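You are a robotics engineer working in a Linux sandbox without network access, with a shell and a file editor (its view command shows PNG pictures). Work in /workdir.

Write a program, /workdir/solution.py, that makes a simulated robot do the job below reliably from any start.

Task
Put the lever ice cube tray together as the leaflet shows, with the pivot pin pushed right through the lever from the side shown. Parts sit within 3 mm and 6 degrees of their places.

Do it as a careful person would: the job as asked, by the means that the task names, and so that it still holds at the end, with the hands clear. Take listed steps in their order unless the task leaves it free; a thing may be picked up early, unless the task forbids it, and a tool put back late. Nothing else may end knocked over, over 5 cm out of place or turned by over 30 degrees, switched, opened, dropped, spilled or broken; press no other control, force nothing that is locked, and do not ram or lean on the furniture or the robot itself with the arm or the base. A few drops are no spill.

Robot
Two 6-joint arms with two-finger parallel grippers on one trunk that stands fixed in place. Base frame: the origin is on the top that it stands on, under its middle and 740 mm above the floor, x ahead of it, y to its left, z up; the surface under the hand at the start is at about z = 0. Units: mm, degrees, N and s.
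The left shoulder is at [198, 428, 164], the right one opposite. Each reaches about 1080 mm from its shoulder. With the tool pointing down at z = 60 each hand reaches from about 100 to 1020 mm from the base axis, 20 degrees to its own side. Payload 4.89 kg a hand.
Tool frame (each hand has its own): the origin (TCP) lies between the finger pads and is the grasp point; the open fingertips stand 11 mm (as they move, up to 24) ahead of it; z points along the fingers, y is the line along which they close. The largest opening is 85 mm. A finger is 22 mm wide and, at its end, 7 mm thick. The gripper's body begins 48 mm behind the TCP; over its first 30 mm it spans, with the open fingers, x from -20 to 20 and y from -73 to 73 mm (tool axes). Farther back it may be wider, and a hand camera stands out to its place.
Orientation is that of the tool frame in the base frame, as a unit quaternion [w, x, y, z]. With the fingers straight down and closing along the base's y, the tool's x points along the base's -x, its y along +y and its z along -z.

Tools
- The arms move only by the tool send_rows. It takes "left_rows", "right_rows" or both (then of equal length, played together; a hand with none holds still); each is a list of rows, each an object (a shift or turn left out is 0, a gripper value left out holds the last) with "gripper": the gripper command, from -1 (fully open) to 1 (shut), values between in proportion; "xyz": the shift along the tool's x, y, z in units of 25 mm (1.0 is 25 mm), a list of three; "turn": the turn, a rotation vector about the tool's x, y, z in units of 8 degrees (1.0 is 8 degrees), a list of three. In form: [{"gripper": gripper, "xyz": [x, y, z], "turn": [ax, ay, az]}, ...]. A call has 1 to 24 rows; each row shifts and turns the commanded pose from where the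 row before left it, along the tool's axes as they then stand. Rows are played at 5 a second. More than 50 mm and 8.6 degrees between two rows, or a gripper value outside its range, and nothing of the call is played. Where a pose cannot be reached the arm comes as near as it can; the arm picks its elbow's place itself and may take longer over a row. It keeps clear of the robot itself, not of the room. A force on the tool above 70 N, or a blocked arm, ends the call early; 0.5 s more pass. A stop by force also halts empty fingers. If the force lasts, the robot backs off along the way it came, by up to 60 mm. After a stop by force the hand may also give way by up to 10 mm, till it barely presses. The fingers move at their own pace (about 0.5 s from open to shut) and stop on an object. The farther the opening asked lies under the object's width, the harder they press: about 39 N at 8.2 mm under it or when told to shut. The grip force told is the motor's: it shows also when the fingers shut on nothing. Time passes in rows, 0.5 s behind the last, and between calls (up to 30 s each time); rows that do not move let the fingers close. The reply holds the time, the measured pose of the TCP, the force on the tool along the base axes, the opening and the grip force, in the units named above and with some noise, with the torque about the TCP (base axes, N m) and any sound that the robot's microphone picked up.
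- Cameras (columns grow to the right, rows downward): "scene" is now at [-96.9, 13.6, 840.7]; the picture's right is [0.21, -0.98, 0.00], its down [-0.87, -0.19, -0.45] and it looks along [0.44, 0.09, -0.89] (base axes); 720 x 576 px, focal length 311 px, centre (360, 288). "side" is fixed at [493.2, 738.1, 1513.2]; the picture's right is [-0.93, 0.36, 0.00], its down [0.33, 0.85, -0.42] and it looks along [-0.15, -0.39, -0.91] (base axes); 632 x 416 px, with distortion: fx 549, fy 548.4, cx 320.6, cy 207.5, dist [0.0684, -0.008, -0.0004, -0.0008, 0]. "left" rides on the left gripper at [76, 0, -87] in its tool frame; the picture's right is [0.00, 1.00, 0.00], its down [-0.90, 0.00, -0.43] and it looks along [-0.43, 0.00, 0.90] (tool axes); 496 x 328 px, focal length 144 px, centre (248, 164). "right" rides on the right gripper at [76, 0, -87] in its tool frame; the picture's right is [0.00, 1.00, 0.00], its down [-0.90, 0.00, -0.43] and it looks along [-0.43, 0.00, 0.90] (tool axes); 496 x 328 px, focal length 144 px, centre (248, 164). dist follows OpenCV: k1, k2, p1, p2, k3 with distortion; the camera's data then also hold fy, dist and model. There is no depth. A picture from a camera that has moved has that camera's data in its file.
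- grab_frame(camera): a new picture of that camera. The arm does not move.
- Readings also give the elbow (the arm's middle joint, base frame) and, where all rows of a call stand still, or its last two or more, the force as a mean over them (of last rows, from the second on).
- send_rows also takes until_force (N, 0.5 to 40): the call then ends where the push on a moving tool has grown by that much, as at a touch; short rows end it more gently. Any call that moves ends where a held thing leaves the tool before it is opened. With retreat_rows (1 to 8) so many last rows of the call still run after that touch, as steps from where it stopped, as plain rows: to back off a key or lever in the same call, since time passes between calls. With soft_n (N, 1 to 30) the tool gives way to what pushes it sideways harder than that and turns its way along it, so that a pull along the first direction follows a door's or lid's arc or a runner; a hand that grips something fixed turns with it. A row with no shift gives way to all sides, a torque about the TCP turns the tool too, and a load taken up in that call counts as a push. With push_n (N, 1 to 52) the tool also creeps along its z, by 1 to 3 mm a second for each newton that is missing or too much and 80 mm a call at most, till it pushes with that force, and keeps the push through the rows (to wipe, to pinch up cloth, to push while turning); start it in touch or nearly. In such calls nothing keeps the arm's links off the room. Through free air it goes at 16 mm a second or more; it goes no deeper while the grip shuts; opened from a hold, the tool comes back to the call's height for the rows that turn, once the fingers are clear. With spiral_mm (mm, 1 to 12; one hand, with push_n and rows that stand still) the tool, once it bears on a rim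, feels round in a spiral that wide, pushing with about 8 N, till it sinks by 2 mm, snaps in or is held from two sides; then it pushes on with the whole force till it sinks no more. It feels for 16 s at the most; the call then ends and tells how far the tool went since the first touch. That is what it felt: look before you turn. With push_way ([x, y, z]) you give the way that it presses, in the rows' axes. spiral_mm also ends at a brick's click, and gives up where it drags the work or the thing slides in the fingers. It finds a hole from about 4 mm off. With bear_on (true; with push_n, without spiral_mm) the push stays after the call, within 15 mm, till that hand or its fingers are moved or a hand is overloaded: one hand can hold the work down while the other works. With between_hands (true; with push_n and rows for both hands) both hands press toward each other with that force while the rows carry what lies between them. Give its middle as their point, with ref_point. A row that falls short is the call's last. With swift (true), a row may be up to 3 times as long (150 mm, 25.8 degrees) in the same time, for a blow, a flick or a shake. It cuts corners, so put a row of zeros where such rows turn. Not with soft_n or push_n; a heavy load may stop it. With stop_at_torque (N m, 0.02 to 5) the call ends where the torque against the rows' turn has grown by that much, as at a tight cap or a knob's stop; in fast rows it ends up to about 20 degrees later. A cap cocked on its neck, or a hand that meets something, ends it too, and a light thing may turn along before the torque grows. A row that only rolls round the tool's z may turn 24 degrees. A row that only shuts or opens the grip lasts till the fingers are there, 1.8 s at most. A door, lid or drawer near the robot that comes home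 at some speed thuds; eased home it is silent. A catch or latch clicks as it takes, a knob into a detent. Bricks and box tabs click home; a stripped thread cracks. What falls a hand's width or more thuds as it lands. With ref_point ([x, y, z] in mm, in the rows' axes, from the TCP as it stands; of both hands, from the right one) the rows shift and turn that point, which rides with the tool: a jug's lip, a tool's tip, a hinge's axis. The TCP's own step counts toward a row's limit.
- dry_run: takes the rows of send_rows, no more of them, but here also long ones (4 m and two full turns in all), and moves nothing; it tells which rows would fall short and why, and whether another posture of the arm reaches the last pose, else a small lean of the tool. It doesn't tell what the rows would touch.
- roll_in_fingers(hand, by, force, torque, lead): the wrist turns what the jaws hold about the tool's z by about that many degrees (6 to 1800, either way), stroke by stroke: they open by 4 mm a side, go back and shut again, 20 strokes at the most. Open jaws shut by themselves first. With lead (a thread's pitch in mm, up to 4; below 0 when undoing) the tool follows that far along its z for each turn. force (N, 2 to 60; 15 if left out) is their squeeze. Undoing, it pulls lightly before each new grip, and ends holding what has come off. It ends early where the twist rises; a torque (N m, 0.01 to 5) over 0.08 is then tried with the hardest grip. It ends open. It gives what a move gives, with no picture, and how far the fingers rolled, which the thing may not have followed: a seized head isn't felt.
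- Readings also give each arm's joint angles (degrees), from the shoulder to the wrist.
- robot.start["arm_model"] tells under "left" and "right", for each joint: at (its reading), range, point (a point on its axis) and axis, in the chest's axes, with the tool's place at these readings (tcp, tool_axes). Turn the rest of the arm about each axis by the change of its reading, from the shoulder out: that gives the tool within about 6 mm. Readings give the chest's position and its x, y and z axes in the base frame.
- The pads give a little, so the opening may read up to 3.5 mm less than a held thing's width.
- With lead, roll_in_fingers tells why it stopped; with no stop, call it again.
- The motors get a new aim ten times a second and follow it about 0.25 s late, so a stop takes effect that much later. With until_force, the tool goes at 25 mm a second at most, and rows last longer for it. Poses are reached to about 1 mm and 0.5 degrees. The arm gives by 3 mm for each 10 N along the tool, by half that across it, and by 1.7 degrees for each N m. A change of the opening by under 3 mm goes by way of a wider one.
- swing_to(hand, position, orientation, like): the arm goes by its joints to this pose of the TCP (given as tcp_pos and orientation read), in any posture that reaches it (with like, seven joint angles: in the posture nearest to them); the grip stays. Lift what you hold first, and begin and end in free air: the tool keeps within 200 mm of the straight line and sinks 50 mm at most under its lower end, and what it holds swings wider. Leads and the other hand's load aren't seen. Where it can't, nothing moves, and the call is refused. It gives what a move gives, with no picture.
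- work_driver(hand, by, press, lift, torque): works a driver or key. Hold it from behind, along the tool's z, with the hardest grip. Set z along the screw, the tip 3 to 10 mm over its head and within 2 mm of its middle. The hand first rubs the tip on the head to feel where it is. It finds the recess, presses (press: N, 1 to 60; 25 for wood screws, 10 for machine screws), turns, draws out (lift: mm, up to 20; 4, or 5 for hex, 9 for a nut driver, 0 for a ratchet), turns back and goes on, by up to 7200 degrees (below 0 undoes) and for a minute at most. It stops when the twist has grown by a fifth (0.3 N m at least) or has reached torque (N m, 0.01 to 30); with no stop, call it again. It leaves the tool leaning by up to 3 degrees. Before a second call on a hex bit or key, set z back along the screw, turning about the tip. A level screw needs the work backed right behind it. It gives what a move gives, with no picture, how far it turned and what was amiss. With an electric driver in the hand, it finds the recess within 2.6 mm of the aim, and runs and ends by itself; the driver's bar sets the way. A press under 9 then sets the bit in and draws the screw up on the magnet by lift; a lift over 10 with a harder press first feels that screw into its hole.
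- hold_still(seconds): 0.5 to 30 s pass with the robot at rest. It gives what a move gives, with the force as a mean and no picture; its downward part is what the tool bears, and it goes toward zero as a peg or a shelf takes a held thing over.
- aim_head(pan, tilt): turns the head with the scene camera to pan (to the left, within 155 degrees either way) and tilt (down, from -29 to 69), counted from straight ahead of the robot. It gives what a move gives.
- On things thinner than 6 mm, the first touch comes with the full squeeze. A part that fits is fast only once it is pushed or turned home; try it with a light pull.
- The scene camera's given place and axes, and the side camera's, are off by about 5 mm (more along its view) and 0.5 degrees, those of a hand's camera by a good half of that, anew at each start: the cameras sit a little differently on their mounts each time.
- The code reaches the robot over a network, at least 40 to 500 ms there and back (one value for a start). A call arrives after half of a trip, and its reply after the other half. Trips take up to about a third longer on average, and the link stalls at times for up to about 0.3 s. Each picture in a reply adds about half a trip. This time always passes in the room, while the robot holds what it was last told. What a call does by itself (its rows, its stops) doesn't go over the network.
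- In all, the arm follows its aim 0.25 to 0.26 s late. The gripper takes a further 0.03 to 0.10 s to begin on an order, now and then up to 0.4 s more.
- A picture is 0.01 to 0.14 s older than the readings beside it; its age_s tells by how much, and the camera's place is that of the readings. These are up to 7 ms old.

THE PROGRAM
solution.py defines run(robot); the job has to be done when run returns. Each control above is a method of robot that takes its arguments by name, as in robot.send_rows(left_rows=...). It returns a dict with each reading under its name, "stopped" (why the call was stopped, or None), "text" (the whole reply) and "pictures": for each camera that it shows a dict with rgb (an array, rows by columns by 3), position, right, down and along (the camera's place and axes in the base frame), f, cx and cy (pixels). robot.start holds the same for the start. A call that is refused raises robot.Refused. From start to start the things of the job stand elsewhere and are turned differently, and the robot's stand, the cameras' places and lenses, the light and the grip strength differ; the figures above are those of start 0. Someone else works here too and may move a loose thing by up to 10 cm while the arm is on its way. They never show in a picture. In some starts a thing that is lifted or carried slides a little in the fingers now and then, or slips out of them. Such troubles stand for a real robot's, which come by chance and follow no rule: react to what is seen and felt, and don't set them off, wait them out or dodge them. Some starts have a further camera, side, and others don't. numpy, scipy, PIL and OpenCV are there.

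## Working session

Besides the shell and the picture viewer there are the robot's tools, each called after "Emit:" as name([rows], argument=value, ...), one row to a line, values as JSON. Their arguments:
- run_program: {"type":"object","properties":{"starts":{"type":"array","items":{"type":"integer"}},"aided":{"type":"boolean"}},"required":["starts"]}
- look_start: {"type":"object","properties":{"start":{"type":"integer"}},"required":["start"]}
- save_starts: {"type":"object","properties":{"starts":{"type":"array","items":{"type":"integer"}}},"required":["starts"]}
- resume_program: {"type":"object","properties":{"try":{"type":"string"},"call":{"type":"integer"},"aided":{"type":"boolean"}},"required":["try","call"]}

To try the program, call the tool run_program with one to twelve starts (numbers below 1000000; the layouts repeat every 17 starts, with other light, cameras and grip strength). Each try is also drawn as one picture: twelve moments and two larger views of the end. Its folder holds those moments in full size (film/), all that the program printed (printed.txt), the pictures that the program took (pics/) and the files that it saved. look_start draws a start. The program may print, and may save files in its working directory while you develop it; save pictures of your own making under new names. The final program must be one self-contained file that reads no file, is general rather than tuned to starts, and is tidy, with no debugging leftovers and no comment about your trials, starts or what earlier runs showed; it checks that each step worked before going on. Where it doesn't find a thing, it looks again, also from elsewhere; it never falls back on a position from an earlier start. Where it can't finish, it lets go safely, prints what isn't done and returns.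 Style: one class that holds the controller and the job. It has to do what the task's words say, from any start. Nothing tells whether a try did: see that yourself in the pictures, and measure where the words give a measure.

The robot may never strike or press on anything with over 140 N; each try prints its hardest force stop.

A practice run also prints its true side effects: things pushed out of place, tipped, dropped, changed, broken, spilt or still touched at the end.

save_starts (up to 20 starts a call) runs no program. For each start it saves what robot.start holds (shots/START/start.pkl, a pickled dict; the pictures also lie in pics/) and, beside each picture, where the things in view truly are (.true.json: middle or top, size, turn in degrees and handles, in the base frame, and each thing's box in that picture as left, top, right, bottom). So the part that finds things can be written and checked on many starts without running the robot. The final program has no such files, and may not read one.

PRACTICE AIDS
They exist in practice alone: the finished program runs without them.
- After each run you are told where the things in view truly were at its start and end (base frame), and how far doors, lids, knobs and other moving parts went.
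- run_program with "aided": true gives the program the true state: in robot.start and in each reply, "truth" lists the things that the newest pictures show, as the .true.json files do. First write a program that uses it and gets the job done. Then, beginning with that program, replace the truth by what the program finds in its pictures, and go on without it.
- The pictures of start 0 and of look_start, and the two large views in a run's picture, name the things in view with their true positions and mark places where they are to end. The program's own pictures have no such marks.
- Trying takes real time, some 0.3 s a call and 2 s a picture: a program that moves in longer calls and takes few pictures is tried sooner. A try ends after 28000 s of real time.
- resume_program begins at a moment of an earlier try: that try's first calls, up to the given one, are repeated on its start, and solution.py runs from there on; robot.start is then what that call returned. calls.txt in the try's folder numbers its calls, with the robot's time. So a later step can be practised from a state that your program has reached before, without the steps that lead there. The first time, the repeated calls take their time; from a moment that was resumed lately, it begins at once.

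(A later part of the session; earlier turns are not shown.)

```bash
cd /workdir && cat src/c_vision.py src/z_debug.py src/z_final.py; sed -n 150,260p runs/022_start49/log.txt | cut -c1-200
```

```text
    # ------------------------------------------------------------------ pictures

    def look(self, hand):
        picture = self.call("grab_frame", camera=hand)["pictures"][hand]
        return self.make_view(hand, picture, self.tool(hand), self.width(hand))

    def make_view(self, hand, picture, tool, width):
        """A picture with its colours told relative to the table, and the fingers masked out."""
        axes = np.array([picture["right"], picture["down"], picture["along"]]).T
        tool = tool.copy()
        tool[:3, :3] = Rotation.from_matrix(axes @ CAMERA[:3, :3].T).as_matrix()
        view = SimpleNamespace(hand=hand, tool=tool, focal=picture["f"],
                               centre=np.array([picture["cx"], picture["cy"]]) - 0.5)
        rgb = np.ascontiguousarray(picture["rgb"][..., :3])
        free = np.ones(rgb.shape[:2], np.uint8)
        for box in self.hand_boxes(width)[4:] + [(-20, 20, -45, 45, -90, -47)]:
            corners = self.project(view, apply(tool, lattice(box[:4] + (max(box[4], -85), box[5]), 999)))
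            cv2.fillConvexPoly(free, cv2.convexHull(np.clip(corners, -3000, 3000).astype(np.int32)), 0)
        free[int(0.86 * len(free)):] = 0
        view.free = cv2.erode(free, np.ones((7, 7), np.uint8), borderValue=0).astype(np.float32)

        smooth = cv2.GaussianBlur(rgb.astype(np.float32), (0, 0), 0.6) + 3
        table = self.table_colour(view, smooth)
        view.image = (smooth / table).astype(np.float32)
        red, green, blue = np.moveaxis(np.log(view.image), -1, 0)
        warm, cool = red - green + TABLE_TINT[0], blue - green + TABLE_TINT[1]
        hue, strength = np.degrees(np.arctan2(-cool, warm)), np.hypot(warm, cool)
        light = (red + green + blue) / 3
        bare = ramp((warm * TABLE_TINT[0] + cool * TABLE_TINT[1]) / np.dot(TABLE_TINT, TABLE_TINT), 0.35, 0.75)
        bare *= smooth.max(-1) < 252
        lit = ramp(light, -1.1, -0.8)
        grey = (1 - bare) * ramp(strength, 0.26, 0.16) * lit
        brightness = rgb.mean(-1).astype(np.uint8)
        shade = np.log((cv2.medianBlur(brightness, 51) + 3.0) / smooth.mean(-1))
        colours = {
            "table": bare * lit,
            "grey": grey,
            "white": grey * ramp(light, 0, 0.25),
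            "red": ramp(strength, 0.15, 0.3) * ramp(hue, -25, -5) * ramp(hue, 46, 36),
            "wood": ramp(strength, 0.06, 0.18) * ramp(hue, 33, 44) * ramp(hue, 76, 66) * lit,
            "yellow": ramp(strength, 0.08, 0.22) * ramp(hue, 62, 72) * ramp(hue, 135, 115),
            "dark": np.maximum(ramp(shade, 0.15, 0.5), 0.6 * grey) * (1 - 0.7 * bare) * ramp(warm, 0.5, 0.3),
            "lit": ramp(light, -1.0, -0.7),
        }
        view.colour = {name: layer.astype(np.float32) for name, layer in colours.items()}
        return view

    def table_colour(self, view, picture):
        """The table is the bluest of the large things in a picture, whatever the camera's cast."""
        usable = (view.free > 0) & (picture[..., 1] > 45)
        colours = picture[usable][::5] if usable.sum() > 500 else picture.reshape(-1, 3)
        blueness = np.log(colours[:, 2] / colours[:, 0])
        level = np.percentile(blueness, 78)
        for _ in range(3):
            alike = np.abs(blueness - level) < 0.09
            level = np.median(blueness[alike])
        return np.median(colours[alike], axis=0)

    def project(self, view, points, mount=None):
        camera = view.tool @ (self.mount[view.hand] if mount is None else mount)
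        local = (points - camera[:3, 3]) @ camera[:3, :3]
        return local[..., :2] / np.maximum(local[..., 2:], 1.0) * view.focal + view.centre

    @staticmethod
    def sample(layer, pixels, smooth=cv2.INTER_LINEAR):
        """Reads a picture between its pixels; outside it there is zero."""
        pixels = np.clip(pixels, -99, 9999).astype(np.float32)
        pieces = [cv2.remap(layer, pixels[first:first + 30000], None, smooth)
                  for first in range(0, len(pixels), 30000)]
        return np.concatenate(pieces)

    def seen(self, views, colours, points, dark_hides=True):
        """The mean colours of points over several views, and how well each point shows."""
        total, weights = np.zeros((len(colours),) + points.shape[:-1]), np.zeros(points.shape[:-1])
        for view in views:
            pixels = self.project(view, points)
            weight = self.sample(view.free * view.colour["lit"] if dark_hides else view.free, pixels)
            weight = weight * (500 / np.linalg.norm(points[:, :1] - apply(view.tool, CAMERA[:3, 3]), axis=-1)) ** 3
            weights += weight
            total += [weight * self.sample(view.colour[colour], pixels) for colour in colours]
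        return total / (weights + 1e-6), ramp(weights, 0, 0.45)

    def patch_score(self, name, views, poses):
        """How well a thing's colour fills its patch, with bare table round it; 1 is the best."""
        colour, (x0, x1, y0, y1, z), border = PATCHES[name]
        pitch = np.sqrt((x1 - x0) * (y1 - y0) / 28)
        inside = lattice((x0, x1, y0, y1, z, z), pitch)
        around = lattice((x0 - border, x1 + border, y0 - border, y1 + border, z, z), pitch * 1.2)
        around = around[box_distance(around, (x0, x1, y0, y1, -99, 99)) > border - 0.1]
        points = np.einsum("nij,mj->nmi", poses[:, :3, :3], np.vstack([inside, around])) + poses[:, None, :3, 3]
        (own, table), shown = self.seen(views, (colour, "table"), points, name != "pin")
        count = len(inside)
        filled = np.mean((own * shown + 0.4 * (1 - shown))[:, :count], axis=1)
        framed = np.mean(((1 - own) * (0.5 + 0.5 * table) * shown + 0.6 * (1 - shown))[:, count:], axis=1)
        return filled * framed

    def search(self, name, views, near=None):
        """Finds a thing by its colour, anywhere or near a pose; gives its pose and a score."""
        rest = RESTING.get(name, np.eye(4))
        colour, (x0, x1, y0, y1, z), _ = PATCHES[name]
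        middle = apply(rest, [(x0 + x1) / 2, 0, z])
        centred = frame(-middle[0], -middle[1]) @ rest
        step = np.clip((y1 - y0) / 5, 4, 30)
        spots = lattice(WORK_AREA + (middle[2], middle[2]), step)
        if near is not None:
            spots = spots[np.linalg.norm(spots[:, :2] - near[:2, 3], axis=1) < 160]
        for other, to_box, box in self.obstacles(("pin", "rail rest")):
            if name == "pin" or name.startswith("fallen") and other in ("pan", "leaflet", "room"):
                spots = spots[box_distance(apply(to_box, spots), box) > 4]
        if not len(spots):
            return None, 0.0
        (own,), shown = self.seen(views, (colour,), spots[:, None], name != "pin")
        spots = spots[(own * shown)[:, 0] > 0.4]
        if not len(spots):
            return None, 0.0

        def poses_at(places):
            poses = np.tile(np.eye(4), (len(places), 1, 1))
            poses[:, :3, :3] = Rotation.from_euler("z", places[:, 2:], degrees=True).as_matrix()
            poses[:, :2, 3] = places[:, :2]
            return poses @ centred

        turn = np.clip(1.2 * np.degrees((y1 - y0) / (x1 - x0)), 5, 15)
        yaws = {"pin": [0.0], "leaflet": np.arange(0, 360, 15.0)}.get(name, np.arange(0, 180, turn))
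        spots = spots[::1 + len(spots) * len(yaws) // 12000]
        places = np.array([(x, y, yaw) for x, y, _ in spots for yaw in yaws])
        moves = lattice((-1, 1, -1, 1, -1, 1), 1) * [step, step, turn / 2]
        places = places[np.argsort(-self.patch_score(name, views, poses_at(places)))[:12]]
        for scale in (1.5, 1, 1, 0.5, 0.5, 0.25, 0.12):
            tries = places[:, None] + scale * moves
            scores = self.patch_score(name, views, poses_at(tries.reshape(-1, 3))).reshape(len(places), -1)
            places = tries[np.arange(len(places)), scores.argmax(1)]
        best = scores.max(1).argmax()
        return poses_at(places)[best], scores.max()

    @staticmethod
    def stroke_samples(strokes):
        """Points on strokes, their directions and their widths."""
        points, directions, widths = [], [], []
        for x0, y0, x1, y1, z, width in strokes:
            length = np.hypot(x1 - x0, y1 - y0)
            count = int(np.clip(length / 1.5, 3, 40))
            points += list(np.linspace((x0, y0, z), (x1, y1, z), count))
            directions += [((x1 - x0) / length, (y1 - y0) / length, 0)] * count
            widths += [width] * count
        return np.array(points), np.array(directions), np.array(widths, float)

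    def stroke_profiles(self, view, pose, samples, offsets, mount=None):
        """Across each visible stroke point: how much the picture looks like that stroke."""
        points, directions, widths = samples
        pixels = self.project(view, apply(pose, points), mount)
        tangent = self.project(view, apply(pose, points + directions), mount) - pixels
        normal = tangent[:, ::-1] * [1, -1] / (np.linalg.norm(tangent, axis=1)[:, None] + 1e-9)
        sideways = np.cross(directions, [0, 0, 1]) * widths[:, None] / 2
        half = np.abs(np.sum((self.project(view, apply(pose, points + sideways), mount) - pixels) * normal, 1))
        shown = self.sample(view.free, pixels[:, None])[:, 0] > 0.99

        def slope(shift):
            spots = pixels[:, None] + (offsets + shift[:, None])[..., None] * normal[:, None]
            return (self.sample(view.image, spots + 0.5 * normal[:, None], cv2.INTER_CUBIC)
                    - self.sample(view.image, spots - 0.5 * normal[:, None], cv2.INTER_CUBIC))

        half = np.where(widths != 0, np.hypot(half, 0.9), 0)
        rise, fall = slope(-half), slope(half)
        product = np.mean(rise * fall, axis=-1) * np.where(widths == 0, 1, -1)[:, None]
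        strength = np.sqrt(np.maximum(product, 0)) * ((widths >= 0)[:, None] | (rise.sum(-1) > 0))
        peaks = np.zeros_like(strength)
        middle = strength[:, 1:-1]
        peaks[:, 1:-1] = (middle >= strength[:, :-2]) * (middle > strength[:, 2:]) * middle ** 2 / (middle ** 2 + 0.05 ** 2)
        return shown, normal, peaks

    def stroke_evidence(self, strokes, views, span, place, loose, spacing=0.125):
        """What pictures show across a thing's strokes, and how the strokes move with its coordinates.

        place gives the thing's pose and the camera's mount for a step of the coordinates.
        """
        samples = self.stroke_samples(strokes)
        offsets = np.arange(-span - 1, span + 1.01, spacing)
        pose, mount = place(np.zeros(12))
        probes = [place(0.1 * np.eye(12)[index]) for index in loose]
        slopes, peaks = [], []
        for view in views:
            shown, normal, found = self.stroke_profiles(view, pose, samples, offsets, mount)
            pixels = self.project(view, apply(pose, samples[0]), mount)
            changes = [self.project(view, apply(moved, samples[0]), turned) - pixels for moved, turned in probes]
            slopes.append(np.sum(np.array(changes) * normal, -1).T[shown] / 0.1)
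            peaks.append(found[shown])
        return offsets, np.vstack(slopes), np.vstack(peaks)

    def align(self, name, guesses, views, shift=7.0, aside=7.0, turn=4.0):
        """Tries all shifts and turns round some guesses at a thing's pose, then fits the best."""
        length = EXTENT[name][1]
        grid = lattice((-aside, aside, -turn * length / 57.3, turn * length / 57.3, 0, 0), 0.9)[:, :2]
        grid[:, 1] *= 57.3 / length
        span = 1.3 * (aside + turn * length / 57.3)

        def votes(strokes, start):
            if not strokes:
                return 0
            offsets, slopes, peaks = self.stroke_evidence(
                strokes, views, span, lambda step: (start @ nudge(step[:6]), None), (1, 5), 0.25)
            near = np.maximum(maximum_filter1d(peaks, 5, axis=1), 0.6 * maximum_filter1d(peaks, 9, axis=1))
            index = np.clip((slopes @ grid.T - offsets[0]) / 0.25 + 0.5, 0, len(offsets) - 1).astype(int)
            return np.sum(np.take_along_axis(near, index, 1) - 0.3, axis=0)

        best, found = -np.inf, guesses[0]
        for guess in guesses:
            for along in np.linspace(-shift, shift, int(1.7 * shift) + 1):
                start = guess @ frame(along)
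                scores = votes(STROKES[name], start) - votes(VOIDS.get(name), start)
                scores -= (along / shift) ** 2 + (grid[:, 0] / aside) ** 2 + (grid[:, 1] / turn) ** 2
                if scores.max() > best:
                    across, yaw = grid[scores.argmax()]
                    best, found = scores.max(), start @ frame(0, across, 0, yaw)
        return self.fit(name, found, views, reach=2.0)

    def fit(self, name, pose, views, freedom=(4, 4, 0, 0, 0, 3), reach=5.0, calibrate=False):
        """Fits a thing's strokes to pictures; freedom tells how far each coordinate may be off.

        Gives the pose and the share of the strokes that were found.
        """
        spread = np.array(tuple(freedom) + ((2, 2, 4, 0.4, 0.4, 0.4) if calibrate else (0,) * 6), float)
        loose = np.flatnonzero(spread)
        values, prior = np.zeros(12), np.diag(1 / spread[loose] ** 2)

        def place(step):
            trial = values + step
            return pose @ nudge(trial[:6]), CAMERA @ nudge(trial[6:]) if calibrate else None

        for span in (reach, max(reach / 2, 2.0), 2.0):
            offsets, slopes, peaks = self.stroke_evidence(STROKES[name], views, span, place, loose)
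            if len(slopes) < 10:
                return pose, 0.0
            step = np.zeros(len(loose))
            for sigma in np.geomspace(0.5 * span, max(0.5, span / 6), 8):
                match = peaks * np.exp(-0.5 * ((offsets - (slopes @ step)[:, None]) / sigma) ** 2)
                support = match.sum(1)
                aim = match @ offsets / (support + 1e-9)
                weight = 2 * support / (support + 0.4)
                system = slopes.T @ (weight[:, None] * slopes) + prior
                step = np.linalg.solve(system, slopes.T @ (weight * aim) - prior @ values[loose])
            values[loose] += step
        found, mount = place(0)
        if calibrate:
            self.mount[views[0].hand] = mount
        return found, float(np.minimum(support, 1).mean())


DROPS = {}

def run(robot):
    import pickle, sys, functools, traceback, time
    np.set_printoptions(precision=1, suppress=True, linewidth=200)
    NAMES = {'ice cube pan': 'pan', 'slotted spine': 'spine', 'link rail': 'rail', 'pivot pin': 'pin'}
    job = TrayJob(robot)
    snaps, log, stack, last = [], [], [], {'truth': None}
    out = sys.stdout
    sys.stdout = open('log.txt', 'w')

    def true_pose(t):
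        n = NAMES.get(t['name'], t['name']); x, y, _ = t['centre']; T = frame(x, y, t['foot_top_z'][0], t['yaw'])
        if n == 'divider': T = T @ frame(yaw=90)
        if n == 'pin': T = T @ frame(yaw=90) @ frame(-4)
        if n == 'leaflet': T = T @ frame(yaw=90) @ frame(-96) @ frame(yaw=180, pitch=65)
        return n, T

    def versus(name, P):
        C = [(true_pose(t)[1], t) for t in last['truth'] or [] if true_pose(t)[0] == name]
        if not C or P is None: return ''
        T, t = min(C, key=lambda c: np.linalg.norm((c[0] - P)[:2, 3])); d = inverse(T) @ P
        return f"err {d[:3, 3]} {wrap(heading(P) - heading(T), 360 if name in ('spine', 'lever', 'pin') else 180):.1f} tilt {t['tilt']}"

    def say(*a): print(f"{job.state['t']:4.0f}", ' ' * len(stack), *a, flush=True)

    def wrapper(name, report):
        inner = getattr(job, name)

        def outer(*a, **k):
            stack.append(name)
            try: r = inner(*a, **k)
            finally: stack.pop()
            text = report(r, *a, **k)
            if text: say(name, text)
            return r
        setattr(job, name, outer)

    plain = job.call

    def call(control, **k):
        r = plain(control, **k)
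        if r.get('truth') is not None and control == 'grab_frame': last['truth'] = r['truth']
        log.append(dict(control=control, args=k, tag='/'.join(stack), reply={a: b for a, b in r.items() if a != 'pictures'}))
        if control == 'grab_frame':
            h = k['camera']; L = job.load[h]
            snaps.append(dict(tag='/'.join(stack), hand=h, pic=r['pictures'][h], tool=job.tool(h), width=job.width(h), t=job.state['t'],
                              truth=r.get('truth'), mount=job.mount[h], known=dict(job.known), load=L and (L.name, L.grip)))
            if L and r.get('truth'):
                E = job.tool(h) @ inverse(L.grip); x = EXTENT[L.name]
                c = apply(E, [(x[0] + x[1]) / 2, 0, x[5] / 2])
                C = [t for t in r['truth'] if true_pose(t)[0] == L.name]
                if C:
                    t = min(C, key=lambda t: np.linalg.norm(t['centre'] - c)); d = (t['centre'] - c) @ E[:3, :3]
                    if np.abs(d).max() > 1.5: say('INHAND', L.name, d, 'tilt', t['tilt'])
        elif (r['stopped'] and 'changed' not in r['stopped']) or r.get('sound'):
            say('STOP', '/'.join(stack), r['stopped'], r.get('sound'))
        return r
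    job.call = call

    rng = np.random.default_rng(int(robot.start['pictures']['scene']['rgb'].sum()))
    CHANCE = DROPS
    chances = {n: list(c) for n, c in CHANCE.items()}
    real_pick = job.pick

    def pick(plan):
        ok = real_pick(plan)
        c = chances.get(plan.name)
        if ok and c and rng.random() < c.pop(0):
            h = plan.hand
            d = rng.normal(size=2) * rng.choice([1, 3, 8]); turn = rng.normal(size=2) * 2
            job.shift(h, frame(*d, rng.uniform(-12, 10)) @ job.tool(h) @ frame(yaw=turn[0], roll=turn[1]))
            job.load[h] = None
            job.set_opening(h, plan.opening)
            r = job.call('send_rows', **{h + '_rows': [{}] * 5})
            say('TESTDROP', plan.name, d, [(t['centre'], t['yaw'], t['tilt']) for t in r.get('truth') or [] if true_pose(t)[0] == plan.name and (t['tilt'] > 4 or plan.name != 'divider')])
            return False
        return ok
    job.pick = pick

    def placed(r, plan):
        text = f'{plan.name} {r}'
        return text

    def inhand(r, plan):
        s = job.state; h = plan.hand
        d = inverse(job.known['pan'] @ plan.seat @ plan.grip) @ job.tool(h)
        return f"{plan.name} {r} off {d[:3, 3]} F {np.array(s[h + '_ft_force']) @ job.tool(h)[:3, :3]} w {job.width(h)}"

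    wrapper('search', lambda r, n, v, near=None: f'{n} {r[1]:.2f} {versus(n, r[0])}' if near is None or r[1] < FOUND[n] else '')
    wrapper('align', lambda r, n, *a, **k: f'{n} {r[1]:.2f} {versus(n, r[0])} #{len(snaps) - 1}')
    wrapper('fit', lambda r, n, *a, **k: f'cal {r[1]:.2f} {len(a[1])} {versus(n, r[0])}' if k.get('calibrate') else '')
    wrapper('go', lambda r, h, T, *a, **k: '' if r else f'FAIL {h} {T[:3, 3]} {heading(T):.0f}')
    wrapper('locate', lambda r, h, n, y: '' if r else f'{n} {r}')
    wrapper('seek', lambda r, n, *a: str(n))
    wrapper('pick', lambda r, p: f'{p.hand} {p.name} {r} grip {p.grip[:3, 3]} x {p.grip[:3, 0]} w {job.width(p.hand)}')
    wrapper('approach', lambda r, p, o: f'{r} {o[:2, 3]}' if not r or o[:2, 3].any() else '')
    wrapper('lower_in', inhand); wrapper('push_in', inhand)
    wrapper('pivot_place', lambda r, h: str(r))
    wrapper('touch_down', lambda r, *a: f'{r:.1f}')
    wrapper('offset_in_tray', lambda r, h, n, *s: f'{n} {None if r is None else (r[:2, 3], round(heading(r), 1))}')
    wrapper('seated', placed); wrapper('put_back', placed)
    wrapper('lay_aside', lambda r, h, n, *a: f'{h} {n} {r} {job.known[n][:3, 3]}')
    wrapper('locate_fallen', lambda r, h, n: f'{n} {r} {job.known[n][:3, 3]} x {job.known[n][:3, 0] * 10} z {job.known[n][:3, 2] * 10} ' + str([(t['centre'], t['yaw'], t['tilt']) for t in last['truth'] or [] if true_pose(t)[0] == n and t['tilt'] > 10]))
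    wrapper('fit_outline', lambda r, *a: f'{r[1]:.2f} #{len(snaps) - 1}')
    for n in ('inspect', 'park', 'use', 'release', 'take', 'settle'): wrapper(n, lambda *a, **k: '')
    try:
        job.run()
    except Exception:
        print(traceback.format_exc())
    finally:
        r = robot.grab_frame(camera='scene')
        T = {true_pose(t)[0]: t for t in r.get('truth') or []}
        if 'pan' in T:
            P = job.known['pan']; c = np.array(T['pan']['centre'])
            say('END', [(n, ((t['centre'] - c) @ P[:3, :3]).round(1).tolist(), round(wrap(t['yaw'] - T['pan']['yaw'], 180)), t['tilt']) for n, t in T.items() if n in ('spine', 'rail', 'lever', 'pin')])
        say('cpu', time.process_time())
        pickle.dump(snaps, open('snaps.pkl', 'wb')); pickle.dump(log, open('log.pkl', 'wb'))
        sys.stdout.close(); sys.stdout = out
        print([l for l in open('log.txt') if l.startswith(('The tray', 'Not done', 'Traceback'))])


def run(robot):
    TrayJob(robot).run()
 960    align divider 0.96 err [ 0.1 -0.8  0.3] 0.4 tilt 0 #90
 964     go FAIL right [361.9 375.  116.7] -20
 964     go FAIL right [282.2 322.2 116.7] -110
 964     go FAIL right [333.4 466.2 116.7] 70
 964     go FAIL right [253.7 413.4 116.7] 160
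 976    align divider 0.95 err [ 0.1 -0.5  0.3] 0.0 tilt 0 #91
1013    search divider stand 0.59 
1013   seek ['divider stand']
1026    align divider 0.96 err [ 0.2 -0.9  0.3] 0.3 tilt 0 #96
1030     go FAIL right [361.9 374.8 116.7] -20
1030     go FAIL right [282.1 322.1 116.7] -110
1030     go FAIL right [333.5 466.  116.7] 70
1030     go FAIL right [253.8 413.4 116.7] 160
1041    align divider 0.94 err [-0.  -0.7  0.3] -0.4 tilt 0 #97
1079    search divider stand 0.59 
1079   seek ['divider stand']
1092    align divider 0.95 err [ 0.4 -0.7  0.3] 0.4 tilt 0 #102
1096     go FAIL right [362.2 374.9 116.7] -20
1096     go FAIL right [282.5 322.2 116.7] -110
1096     go FAIL right [333.7 466.2 116.7] 70
1096     go FAIL right [254.  413.4 116.7] 160
1108    align divider 0.93 err [ 0.1 -0.8  0.3] -0.4 tilt 0 #103
1145    search divider stand 0.58 
1145   seek ['divider stand']
1158    align divider 0.96 err [ 0.4 -0.7  0.3] 0.5 tilt 0 #108
1162     go FAIL right [362.3 375.  116.7] -20
1162     go FAIL right [282.6 322.1 116.7] -110
1162     go FAIL right [333.7 466.2 116.7] 70
1162     go FAIL right [254.1 413.3 116.7] 160
1173    align divider 0.95 err [ 0.  -0.6  0.3] 0.0 tilt 0 #109
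1210    search divider stand 0.59 
1210   seek ['divider stand']
Not done: dividers, link rail, lever, pivot pin (the divider doesn't go into its place).
1218  END [('spine', [0.0, 0.0, 16.0], 0, 0), ('rail', [30.1, -195.4, -1.0], -85, 0), ('lever', [-180.8, -174.5, -9.0], 25, 0), ('pin', [189.1, 81.2, -12.0], -77, 90)]
1218  cpu 161.873134802
```

```bash
cd /workdir && sed -n 284,302p src/d_job.py; ls runs/022_start49 runs/022_start49/film; cat calls.py trace.py trace2.py; python3 trace2.py 022_start49 150 215
```

```text
            distance = sum(np.linalg.norm(self.known[name][:2, 3] - at[:2])
                           for at in (self.base[hand], 0.5 * (self.tool(hand)[:3, 3] + self.base[hand])))
            return distance / 2 + (first[hand].cost if first[hand] else 600)

        hands = sorted(HANDS, key=effort)
        for hand in hands:
            self.use(hand)
            yaw = heading(self.known[name] @ first[hand].grip if first[hand] else self.tool(hand))
            found = self.in_tray(self.known[name]) or self.locate(hand, name, yaw)
            if found is False:
                next(self.leads[name])
                return None
            plan = found and self.reach_for(self.plans(hand, name, handling, seat))
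            if plan:
                return plan if self.pick(plan) else None
        if name in STANDS and not self.has_fallen(name):
            if name == "spine":
                self.known["pan"] = self.known["pan"] @ frame(yaw=180)
            self.require([STANDS[name]])
runs/022_start49:
calls.txt
film
film.png
log.pkl
log.txt
pics
printed.txt
snaps.pkl
solution.py

runs/022_start49/film:
00_0s.png
01_45s.png
02_96s.png
03_148s.png
04_212s.png
05_293s.png
06_456s.png
07_632s.png
08_778s.png
09_915s.png
10_1127s.png
11_1218s.png
import pickle,sys,numpy as np
np.set_printoptions(precision=1,suppress=True,linewidth=200)
L=pickle.load(open(f'runs/{sys.argv[1]}/log.pkl','rb'))
t0,t1=float(sys.argv[2]),float(sys.argv[3])
for i,c in enumerate(L):
    r=c['reply']
    if 't' in r and t0<=r['t']<=t1:
        a=c['args']; h='left' if 'left_rows' in a or a.get('camera')=='left' or a.get('hand')=='left' else 'right'
        n=len(a.get(h+'_rows',[]))
        print(i,f"{r['t']:.1f}",c['tag'].split('/')[-2:],c['control'][:4],h[0],n,np.array(r[h+'_tcp_pos']),'F',np.array(r[h+'_ft_force']),'w',r[h+'_width'],(r['stopped'] or '')[:70])
import pickle,sys,numpy as np
np.set_printoptions(precision=1,suppress=True,linewidth=220)
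L=pickle.load(open(f'runs/{sys.argv[1]}/log.pkl','rb'))
t0,t1=float(sys.argv[2]),float(sys.argv[3]); names=sys.argv[4:]
for i,c in enumerate(L):
    r=c['reply']
    if 't' in r and t0<=r['t']<=t1:
        a=c['args']; h='left' if 'left_rows' in a or a.get('camera')=='left' else 'right'
        T=[f"{t['name'][-5:]} {[int(v) for v in t['centre']]} {t['yaw']:.0f} t{t['tilt']}" for t in r.get('truth') or [] if any(n in t['name'] for n in names) and 'stand' not in t['name']]
        print(i,f"{r['t']:.0f}",c['tag'].split('/')[-1][:8],np.array(r[h+'_tcp_pos']),'|'.join(T))
import pickle,sys,numpy as np
from scipy.spatial.transform import Rotation as R
np.set_printoptions(precision=1,suppress=True,linewidth=220)
L=pickle.load(open(f'runs/{sys.argv[1]}/log.pkl','rb'))
t0,t1=float(sys.argv[2]),float(sys.argv[3])
for i,c in enumerate(L):
    r=c['reply']
    if 't' in r and t0<=r['t']<=t1 and c['control']=='send_rows':
        a=c['args']; h='left' if 'left_rows' in a or a.get('camera')=='left' else 'right'
        p=np.array(r[h+'_tcp_pos']); w,x,y,z=r[h+'_orientation']; M=R.from_quat([x,y,z,w]).as_matrix()
        D=[t for t in r.get('truth') or [] if t['name']=='divider']
        if not D: continue
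        t=min(D,key=lambda t:np.linalg.norm(t['centre']-p))
        print(i,f"{r['t']:.0f}",c['tag'].split('/')[-1][:8],p,'zdown',round(np.degrees(np.arccos(-M[2,2]))),'w',r[h+'_width'],'| div',t['centre'],t['yaw'],'t',t['tilt'],'in tool',(t['centre']-p)@M)
66 151 go [182.7 140.9 227.8] zdown 0 w 85.2 | div [293.0, 355.0, 29.0] -110.0 t 0 in tool [-195.  -141.7  198.6]
68 154 go [318.7 408.1 115.6] zdown 0 w 85.2 | div [308.0, 395.0, 29.0] -110.0 t 0 in tool [16.1  5.7 86.6]
70 159 go [258.3 787.6 322.9] zdown 0 w 85.2 | div [365.0, 552.0, 29.0] -110.0 t 0 in tool [ 150.5 -210.2  294. ]
71 167 go [507.5 -31.4 199.7] zdown 0 w 85.2 | div [293.0, 355.0, 29.0] -110.0 t 0 in tool [335.4 287.8 170.6]
72 171 go [365.8 392.1 168.1] zdown 0 w 85.2 | div [308.0, 395.0, 29.0] -110.0 t 0 in tool [ 55.  -17.  139.2]
74 177 go [308.2 351.3  94. ] zdown 40 w 27.0 | div [293.0, 355.0, 29.0] -110.0 t 0 in tool [-30.1  -2.1  59.7]
75 178 settle [307.2 349.6  93.4] zdown 40 w 27.0 | div [293.0, 355.0, 29.0] -110.0 t 0 in tool [-29.5   0.5  59.2]
76 181 pick [308.3 349.6  57.8] zdown 40 w 27.0 | div [293.0, 355.0, 29.0] -110.0 t 0 in tool [-6.2 -0.2 32.5]
77 182 pick [308.5 349.6  57.9] zdown 40 w 2.2 | div [293.0, 355.0, 29.0] -110.0 t 0 in tool [-6.1 -0.3 32.7]
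78 184 pick [307.6 350.  122.8] zdown 40 w 2.2 | div [293.0, 356.0, 94.0] -110.0 t 0 in tool [-6.5  0.6 32.2]
79 190 go [181.8 138.4 156.9] zdown 0 w 2.2 | div [181.0, 144.0, 118.0] 9.0 t 33 in tool [-5.4 -0.  38.9]
81 193 go [108.9  65.5 140.3] zdown 40 w 2.2 | div [112.0, 44.0, 107.0] 8.0 t 7 in tool [-4.9  0.1 39.5]
82 194 lower_in [108.8  66.9 108.6] zdown 40 w 2.2 | div [112.0, 46.0, 75.0] 8.0 t 7 in tool [-5.5 -0.1 39.3]
83 196 settle [107.4  66.8 108.4] zdown 40 w 2.2 | div [111.0, 46.0, 75.0] 8.0 t 7 in tool [-5.4 -0.5 39.1]
84 198 lower_in [107.9  68.   77.5] zdown 40 w 2.2 | div [111.0, 43.0, 46.0] 8.0 t 20 in tool [-0.9  0.2 40.3]
85 201 lower_in [107.9  68.4 139.1] zdown 40 w 2.2 | div [111.0, 43.0, 107.0] 8.0 t 20 in tool [-0.9  0.3 41. ]
86 203 go [182.7 136.7 156.9] zdown 0 w 2.2 | div [182.0, 140.0, 114.0] 8.0 t 22 in tool [-3.4  0.3 42.9]
88 205 go [108.   60.3 139.4] zdown 40 w 2.2 | div [112.0, 35.0, 105.0] 10.0 t 18 in tool [-2.5  0.5 42.8]
89 207 lower_in [107.9  59.4 108.2] zdown 40 w 2.2 | div [112.0, 35.0, 74.0] 10.0 t 18 in tool [-3.   0.2 42.1]
90 208 settle [106.   60.5 108.8] zdown 40 w 2.2 | div [110.0, 36.0, 74.0] 10.0 t 18 in tool [-3.4  0.3 42.6]
91 210 lower_in [105.5  61.3  98.2] zdown 40 w 2.2 | div [110.0, 36.0, 63.0] 10.0 t 18 in tool [-2.9 -0.  43.5]
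92 212 lower_in [104.9  60.7 138.8] zdown 40 w 2.2 | div [109.0, 36.0, 104.0] 10.0 t 18 in tool [-3.2  0.5 42.7]
93 214 go [181.9 132.9 158. ] zdown 0 w 2.2 | div [181.0, 136.0, 115.0] 10.0 t 22 in tool [-3.1  0.3 43. ]
```

```bash
cd /workdir && ls runs/ | grep -E "start(15|32|49)$"; ls runs/*.png | tail -15; ls runs/022_start49/*.png
```

```text
013_start32
016_start15
018_start15
022_start49
runs/022_start49/film.pngls: cannot access 'runs/*.png': No such file or directory
```

View /workdir/runs/022_start49/film.png

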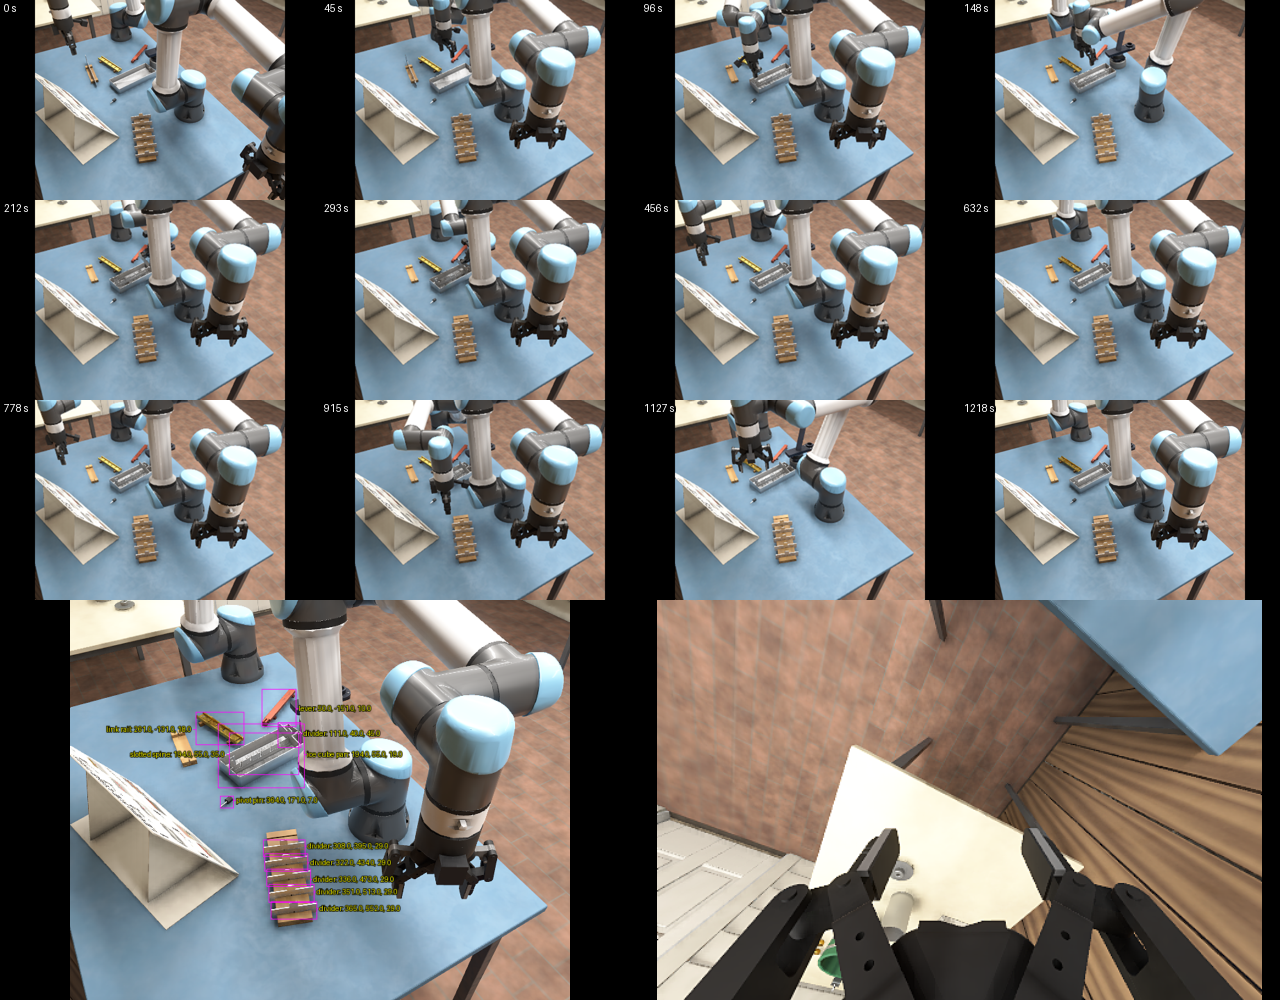

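```bash
cd /workdir && grep -h "pick \|lower_in" runs/018_start15/log.txt runs/016_start15/log.txt runs/013_start32/log.txt | cut -c1-140; echo; echo "lean use over all runs (picks with lean):"; grep -h "pick " runs/02*/log.txt runs/019*/log.txt | grep -v "x \[ *-\?1\. " | awk '{print $4}' | sort | uniq -c; grep "pick " runs/02*/log.txt runs/019*/log.txt runs/018*/log.txt| grep -v "x \[ *-\?1\. " | cut -c1-150
```

```text
 180   pick right spine True grip [ 6.3  0.  29. ] x [ 1. -0. -0.] w 2.4
 197  lower_in spine True off [-0.3  0.8 -4. ] F [ 1.  -0.5 -1. ] w 2.4
 313   pick right divider True grip [-14.8  -0.   52.5] x [ 0.8 -0.   0.6] w 2.5
 332  lower_in divider True off [ 0.8 -0.4  0.3] F [ 0.2  0.3 -0.3] w 2.5
 390   pick left divider True grip [ 0.7 -0.  50.2] x [ 1. -0. -0.] w 2.5
 407  lower_in divider True off [ 0.3 -0.9 -5.8] F [ 0.8  0.  -1. ] w 2.5
 453   pick left divider True grip [ 0.4 -0.  51.3] x [ 1. -0. -0.] w 2.4
 470  lower_in divider True off [-0.5 -0.4 -8.6] F [-0.9  0.3 -0.2] w 2.7
 498   pick left divider True grip [-0.9  0.  51.8] x [ 1. -0. -0.] w 2.5
 516  lower_in divider True off [ 1.  -0.3 -6.8] F [-0.3 -0.3 -1.6] w 2.9
 543   pick left divider True grip [ 0.3 -0.  51. ] x [ 1. -0. -0.] w 2.4
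 561  lower_in divider True off [-0.6 -0.  -4.9] F [0.5 0.3 0. ] w 2.4
 592   pick left divider True grip [-20.9  -0.   44.2] x [ 1. -0. -0.] w 2.3
 612  lower_in divider True off [-1.3 -0.6 -0.5] F [ 0.7  0.  -0.2] w 2.3
 654   pick right rail False grip [-0.3  0.  17.7] x [-1.  0. -0.] w 53.7
 668   pick right rail True grip [-0.2  0.  16.2] x [-1.  0. -0.] w 30.3
 681  lower_in rail True off [ 0.1 -1.2  0.1] F [ 0.2  0.2 -1. ] w 29.7
 772   pick left lever False grip [29.4  0.  28.3] x [-1.   0.   0.2] w 46.5
 805   pick left lever True grip [74.   0.  27.8] x [-1.   0.   0.2] w 22.0
 825  lower_in lever True off [-1.9 -0.9 -1.3] F [0.6 0.2 1.4] w 22.0
 861   pick left pin False grip [-16.6   0.   24.5] x [-1.  0. -0.] w 39.3
 876   pick left pin True grip [-16.3   0.   25.1] x [-1.  0. -0.] w 15.1
 180   pick right spine True grip [ 6.4  0.  28. ] x [ 1. -0. -0.] w 2.6
 200  lower_in spine True off [-0.5 -1.6 -0.3] F [-0.4  0.7 -0.6] w 2.6
 321   pick right divider False grip [-15.4   0.   52.4] x [ 0.8 -0.   0.6] w 26.7
 378   pick right divider True grip [-15.   0.  52.] x [ 0.8 -0.   0.6] w 2.4
 400  lower_in divider True off [-0.1  0.3 -0.6] F [ 0.7  0.  -1.5] w 2.4
 458   pick left divider True grip [-0.8  0.  51.4] x [ 1. -0. -0.] w 2.4
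 475  lower_in divider True off [ 0.1  0.3 -4.7] F [ 0.1  0.3 -1.4] w 2.4
 522   pick left divider True grip [-1.3  0.  51.1] x [ 1. -0. -0.] w 2.7
 539  lower_in divider True off [ 0.8 -0.5 -5. ] F [ 0.6 -0.5 -1.4] w 2.7
 567   pick left divider True grip [ 0.4 -0.  50.5] x [ 1. -0. -0.] w 2.3
 586  lower_in divider True off [-0.3 -0.2 -5.5] F [-0.5 -0.1 -0.8] w 2.3
 614   pick left divider True grip [ 0.1 -0.  52.2] x [ 1. -0. -0.] w 2.1
 633  lower_in divider True off [-0.8  0.6 -4.6] F [ 0.2 -0.6 -1. ] w 3.0
 667   pick left divider True grip [-20.4  -0.   43.6] x [ 1. -0. -0.] w 2.3
 687  lower_in divider True off [-1.   1.2 -0.5] F [ 0.3 -0.1 -1.1] w 2.3
 724   pick right rail True grip [ 0.7  0.  16.8] x [-1.  0. -0.] w 29.9
 737  lower_in rail True off [-0.3  0.6 -0.2] F [ 1.2 -0.5 -0.2] w 29.9
 814   pick left lever True grip [30.5  0.  26.9] x [-1.   0.   0.2] w 22.1
 833  lower_in lever True off [-1.1  0.1 -0.6] F [-1.5 -0.2  1.7] w 22.1
 857   pick left pin True grip [-17.    0.   25.4] x [-1.  0. -0.] w 14.9
 899   pick left lever True grip [-3.5  0.  26. ] x [-1.  0. -0.] w 21.9

lean use over all runs (picks with lean):
      6 divider
     12 lever
     10 stopped
runs/022_start37/log.txt: 443   pick left divider True grip [  0.  -23.6  48.1] x [-0.   0.7  0.7] w 17.9
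runs/022_start37/log.txt: 556   pick right lever True grip [82.   0.  28.3] x [-0.9  0.   0.5] w 22.0
runs/022_start43/log.txt: 176    STOP take/pick stopped in row 8 (left hand): the held thing left the tool; the commanded pose is now the measured one
runs/022_start43/log.txt: 420    pick left divider True grip [  0.  -22.1  46.8] x [ 0.  -0.7 -0.7] w 17.9
runs/022_start43/log.txt: 454   pick left divider True grip [  0.  -23.5  47.8] x [-0.   0.7  0.7] w 17.9
runs/022_start46/log.txt: 552   pick left lever True grip [ 3.8  0.  28.1] x [-0.9  0.   0.3] w 21.9
runs/022_start47/log.txt: 472   pick right lever False grip [38.   0.  27.7] x [-0.9  0.   0.5] w 46.0
runs/022_start47/log.txt: 488   pick right lever False grip [38.   0.  27.7] x [-0.9  0.   0.5] w 45.7
runs/022_start47/log.txt: 504   pick right lever True grip [78.7  0.  28.5] x [-0.9  0.   0.3] w 21.8
runs/022_start48/log.txt: 222    STOP take/pick stopped in row 8 (left hand): the held thing left the tool; the commanded pose is now the measured one
runs/022_start49/log.txt: 184   pick right divider True grip [-16.3   0.   52.6] x [ 0.8 -0.   0.6] w 2.2
runs/022_start50/log.txt: 463   pick right lever True grip [83.  -0.  27.2] x [ 0.9 -0.  -0.5] w 21.7
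runs/022_start51/log.txt: 267    STOP take/pick stopped in row 8 (left hand): the held thing left the tool; the commanded pose is now the measured one
runs/022_start52/log.txt: 200    STOP take/pick stopped in row 8 (left hand): the held thing left the tool; the commanded pose is now the measured one
runs/022_start56/log.txt: 517    pick right lever True grip [-68.7   0.   27.3] x [ 0.9 -0.   0.5] w 21.9
runs/019_start36/log.txt: 214    STOP take/pick stopped in row 8 (left hand): the held thing left the tool; the commanded pose is now the measured one
runs/019_start36/log.txt: 489    STOP take/pick stopped in row 5 (right hand): the held thing left the tool; the commanded pose is now the measured on
runs/019_start37/log.txt: 182    STOP take/pick stopped in row 8 (left hand): the held thing left the tool; the commanded pose is now the measured one
runs/019_start37/log.txt: 468    pick left divider True grip [  0.  -22.6  46. ] x [-0.   0.6  0.8] w 18.0
runs/019_start37/log.txt: 507   pick left divider True grip [  0.  -23.6  50.4] x [-0.   0.7  0.7] w 18.2
runs/019_start37/log.txt: 655   pick right lever True grip [81.9  0.  28.3] x [-0.9  0.   0.5] w 22.2
runs/019_start39/log.txt: 532    pick right lever True grip [-67.7   0.   27.3] x [ 0.9 -0.   0.5] w 22.0
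runs/019_start40/log.txt: 434   pick right lever True grip [-64.3  -0.   28.4] x [ 0.9 -0.   0.3] w 22.1
runs/019_start43/log.txt:  80    STOP take/pick stopped in row 6 (right hand): the held thing left the tool; the commanded pose is now the measured on
runs/019_start43/log.txt: 473   pick right lever True grip [-12.5   0.   27.3] x [-0.9  0.  -0.3] w 22.0
runs/019_start44/log.txt: 317    STOP take/pick stopped in row 8 (left hand): the held thing left the tool; the commanded pose is now the measured one
runs/019_start45/log.txt: 173    STOP take/pick stopped in row 8 (left hand): the held thing left the tool; the commanded pose is now the measured one
runs/019_start45/log.txt: 476   pick right lever True grip [38.3  0.  28.1] x [-0.9  0.   0.5] w 22.0
runs/018_start10/log.txt: 420   pick left divider True grip [  0.  -22.1  53.2] x [-0.   0.8  0.6] w 17.8
runs/018_start11/log.txt: 520   pick right lever False grip [38.2  0.  27.9] x [-0.9  0.   0.5] w 46.6
runs/018_start12/log.txt: 441   pick left divider True grip [  0.  -23.4  50.3] x [-0.   0.7  0.7] w 18.2
runs/018_start12/log.txt: 551    pick left divider True grip [  0.  -25.8  41.5] x [-0.   0.3 -0.9] w 17.9
runs/018_start12/log.txt: 585   pick left divider True grip [  0.  -20.2  56.5] x [-0.  -0.9 -0.5] w 18.2
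runs/018_start13/log.txt: 336   pick left divider True grip [-7.5 -0.  53.7] x [ 0.9 -0.   0.3] w 2.3
runs/018_start13/log.txt: 384   pick left divider True grip [  0.  -21.6  49.5] x [-0.   0.7  0.7] w 17.9
runs/018_start13/log.txt: 478    pick left divider True grip [  0.  -22.6  35.3] x [-0.  -0.6  0.8] w 18.1
runs/018_start13/log.txt: 532   pick right divider True grip [  0.  -23.5  50.4] x [-0.   0.7  0.7] w 18.1
runs/018_start13/log.txt: 650    pick left divider True grip [  0.  -25.3  41. ] x [ 0.  -0.3  0.9] w 18.0
runs/018_start13/log.txt: 678   pick left divider True grip [  0.  -23.7  49. ] x [-0.   0.7  0.7] w 17.9
runs/018_start13/log.txt: 779   pick right lever False grip [35.4 -0.  27.5] x [ 0.9 -0.  -0.3] w 45.9
runs/018_start13/log.txt: 795   pick right lever True grip [37.7  0.  27.8] x [ 0.9 -0.  -0.5] w 21.8
runs/018_start14/log.txt: 499    pick left divider True grip [  0.  -23.7  49.5] x [ 0.  -0.7 -0.7] w 18.3
runs/018_start14/log.txt: 538   pick left divider True grip [  0.  -23.7  50.4] x [-0.   0.7  0.7] w 18.0
runs/018_start14/log.txt: 675    pick left divider True grip [  0.  -25.   40.6] x [ 0.  -0.3  0.9] w 18.3
runs/018_start14/log.txt: 712   pick left divider True grip [  0.  -23.6  50.6] x [-0.   0.7  0.7] w 18.0
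runs/018_start14/log.txt: 885    pick right divider False grip [  0.  -21.8  41.9] x [ 0.  -0.3  0.9] w 41.9
runs/018_start14/log.txt: 912    pick right divider False grip [  0.  -19.4  43.3] x [ 0.  -0.3  0.9] w 41.4
runs/018_start14/log.txt: 941    pick right divider False grip [  0.  -23.3  41.9] x [ 0.  -0.3  0.9] w 42.2
runs/018_start14/log.txt: 971    pick right divider False grip [  0.  -21.6  41.4] x [ 0.  -0.3  0.9] w 42.0
runs/018_start14/log.txt:1000    pick right divider False grip [  0.  -22.6  41.1] x [ 0.  -0.3  0.9] w 41.2
runs/018_start14/log.txt:1027    pick right divider False grip [  0.  -20.2  41. ] x [ 0.  -0.3  0.9] w 42.0
runs/018_start14/log.txt:1057    pick right divider False grip [  0. -23.  43.] x [ 0.  -0.3  0.9] w 42.1
runs/018_start14/log.txt:1088    pick right divider False grip [  0.  -21.5  42.8] x [ 0.  -0.3  0.9] w 42.4
runs/018_start14/log.txt:1117    pick right divider False grip [  0.  -21.9  42.2] x [ 0.  -0.3  0.9] w 42.4
runs/018_start14/log.txt:1147    pick right divider False grip [  0. -22.  42.] x [ 0.  -0.3  0.9] w 41.7
runs/018_start14/log.txt:1176    pick right divider False grip [  0.  -22.1  41.6] x [ 0.  -0.3  0.9] w 41.7
runs/018_start15/log.txt: 313   pick right divider True grip [-14.8  -0.   52.5] x [ 0.8 -0.   0.6] w 2.5
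runs/018_start16/log.txt: 432   pick left divider True grip [  0.  -21.8  50.5] x [ 0.  -0.7 -0.7] w 17.7
runs/018_start16/log.txt: 562   pick right lever False grip [81.7 -0.  27. ] x [ 0.9 -0.  -0.5] w 46.7
runs/018_start16/log.txt: 586   pick right lever True grip [-67.4  -0.   27.5] x [ 0.9 -0.   0.5] w 21.8
runs/018_start2/log.txt: 344    pick left divider True grip [  0.  -23.4  51.1] x [ 0.  -0.7 -0.7] w 17.9
runs/018_start2/log.txt: 374   pick left divider True grip [  0.  -20.3  57.2] x [-0.  -0.9 -0.5] w 18.0
runs/018_start2/log.txt: 502    pick left divider True grip [  0.  -24.6  35.2] x [-0.   0.6 -0.8] w 18.0
runs/018_start2/log.txt: 530   pick left divider True grip [  0.  -23.5  49.3] x [ 0.  -0.7 -0.7] w 17.9
runs/018_start2/log.txt: 638   pick left divider True grip [  0.  -21.7  51.1] x [ 0.  -0.7 -0.7] w 18.0
runs/018_start4/log.txt: 456   pick left divider True grip [  0.  -23.5  50.1] x [-0.   0.7  0.7] w 18.0
runs/018_start4/log.txt: 538   pick left divider True grip [  0.  -20.3  56.1] x [-0.  -0.9 -0.5] w 17.9
runs/018_start4/log.txt: 726   pick left divider True grip [  0.  -23.1  50.7] x [-0.   0.7  0.7] w 18.2
runs/018_start4/log.txt: 940    pick left divider True grip [  0.  -21.   35.9] x [-0.  -0.6  0.8] w 17.9
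runs/018_start4/log.txt: 970   pick left divider True grip [  0.  -23.5  49.8] x [-0.   0.7  0.7] w 17.7
runs/018_start7/log.txt: 444    pick left divider True grip [  0.  -24.7  34.5] x [-0.  -0.6  0.8] w 18.3
runs/018_start7/log.txt: 472   pick left divider True grip [  0.  -23.7  49.5] x [-0.   0.7  0.7] w 18.1
```

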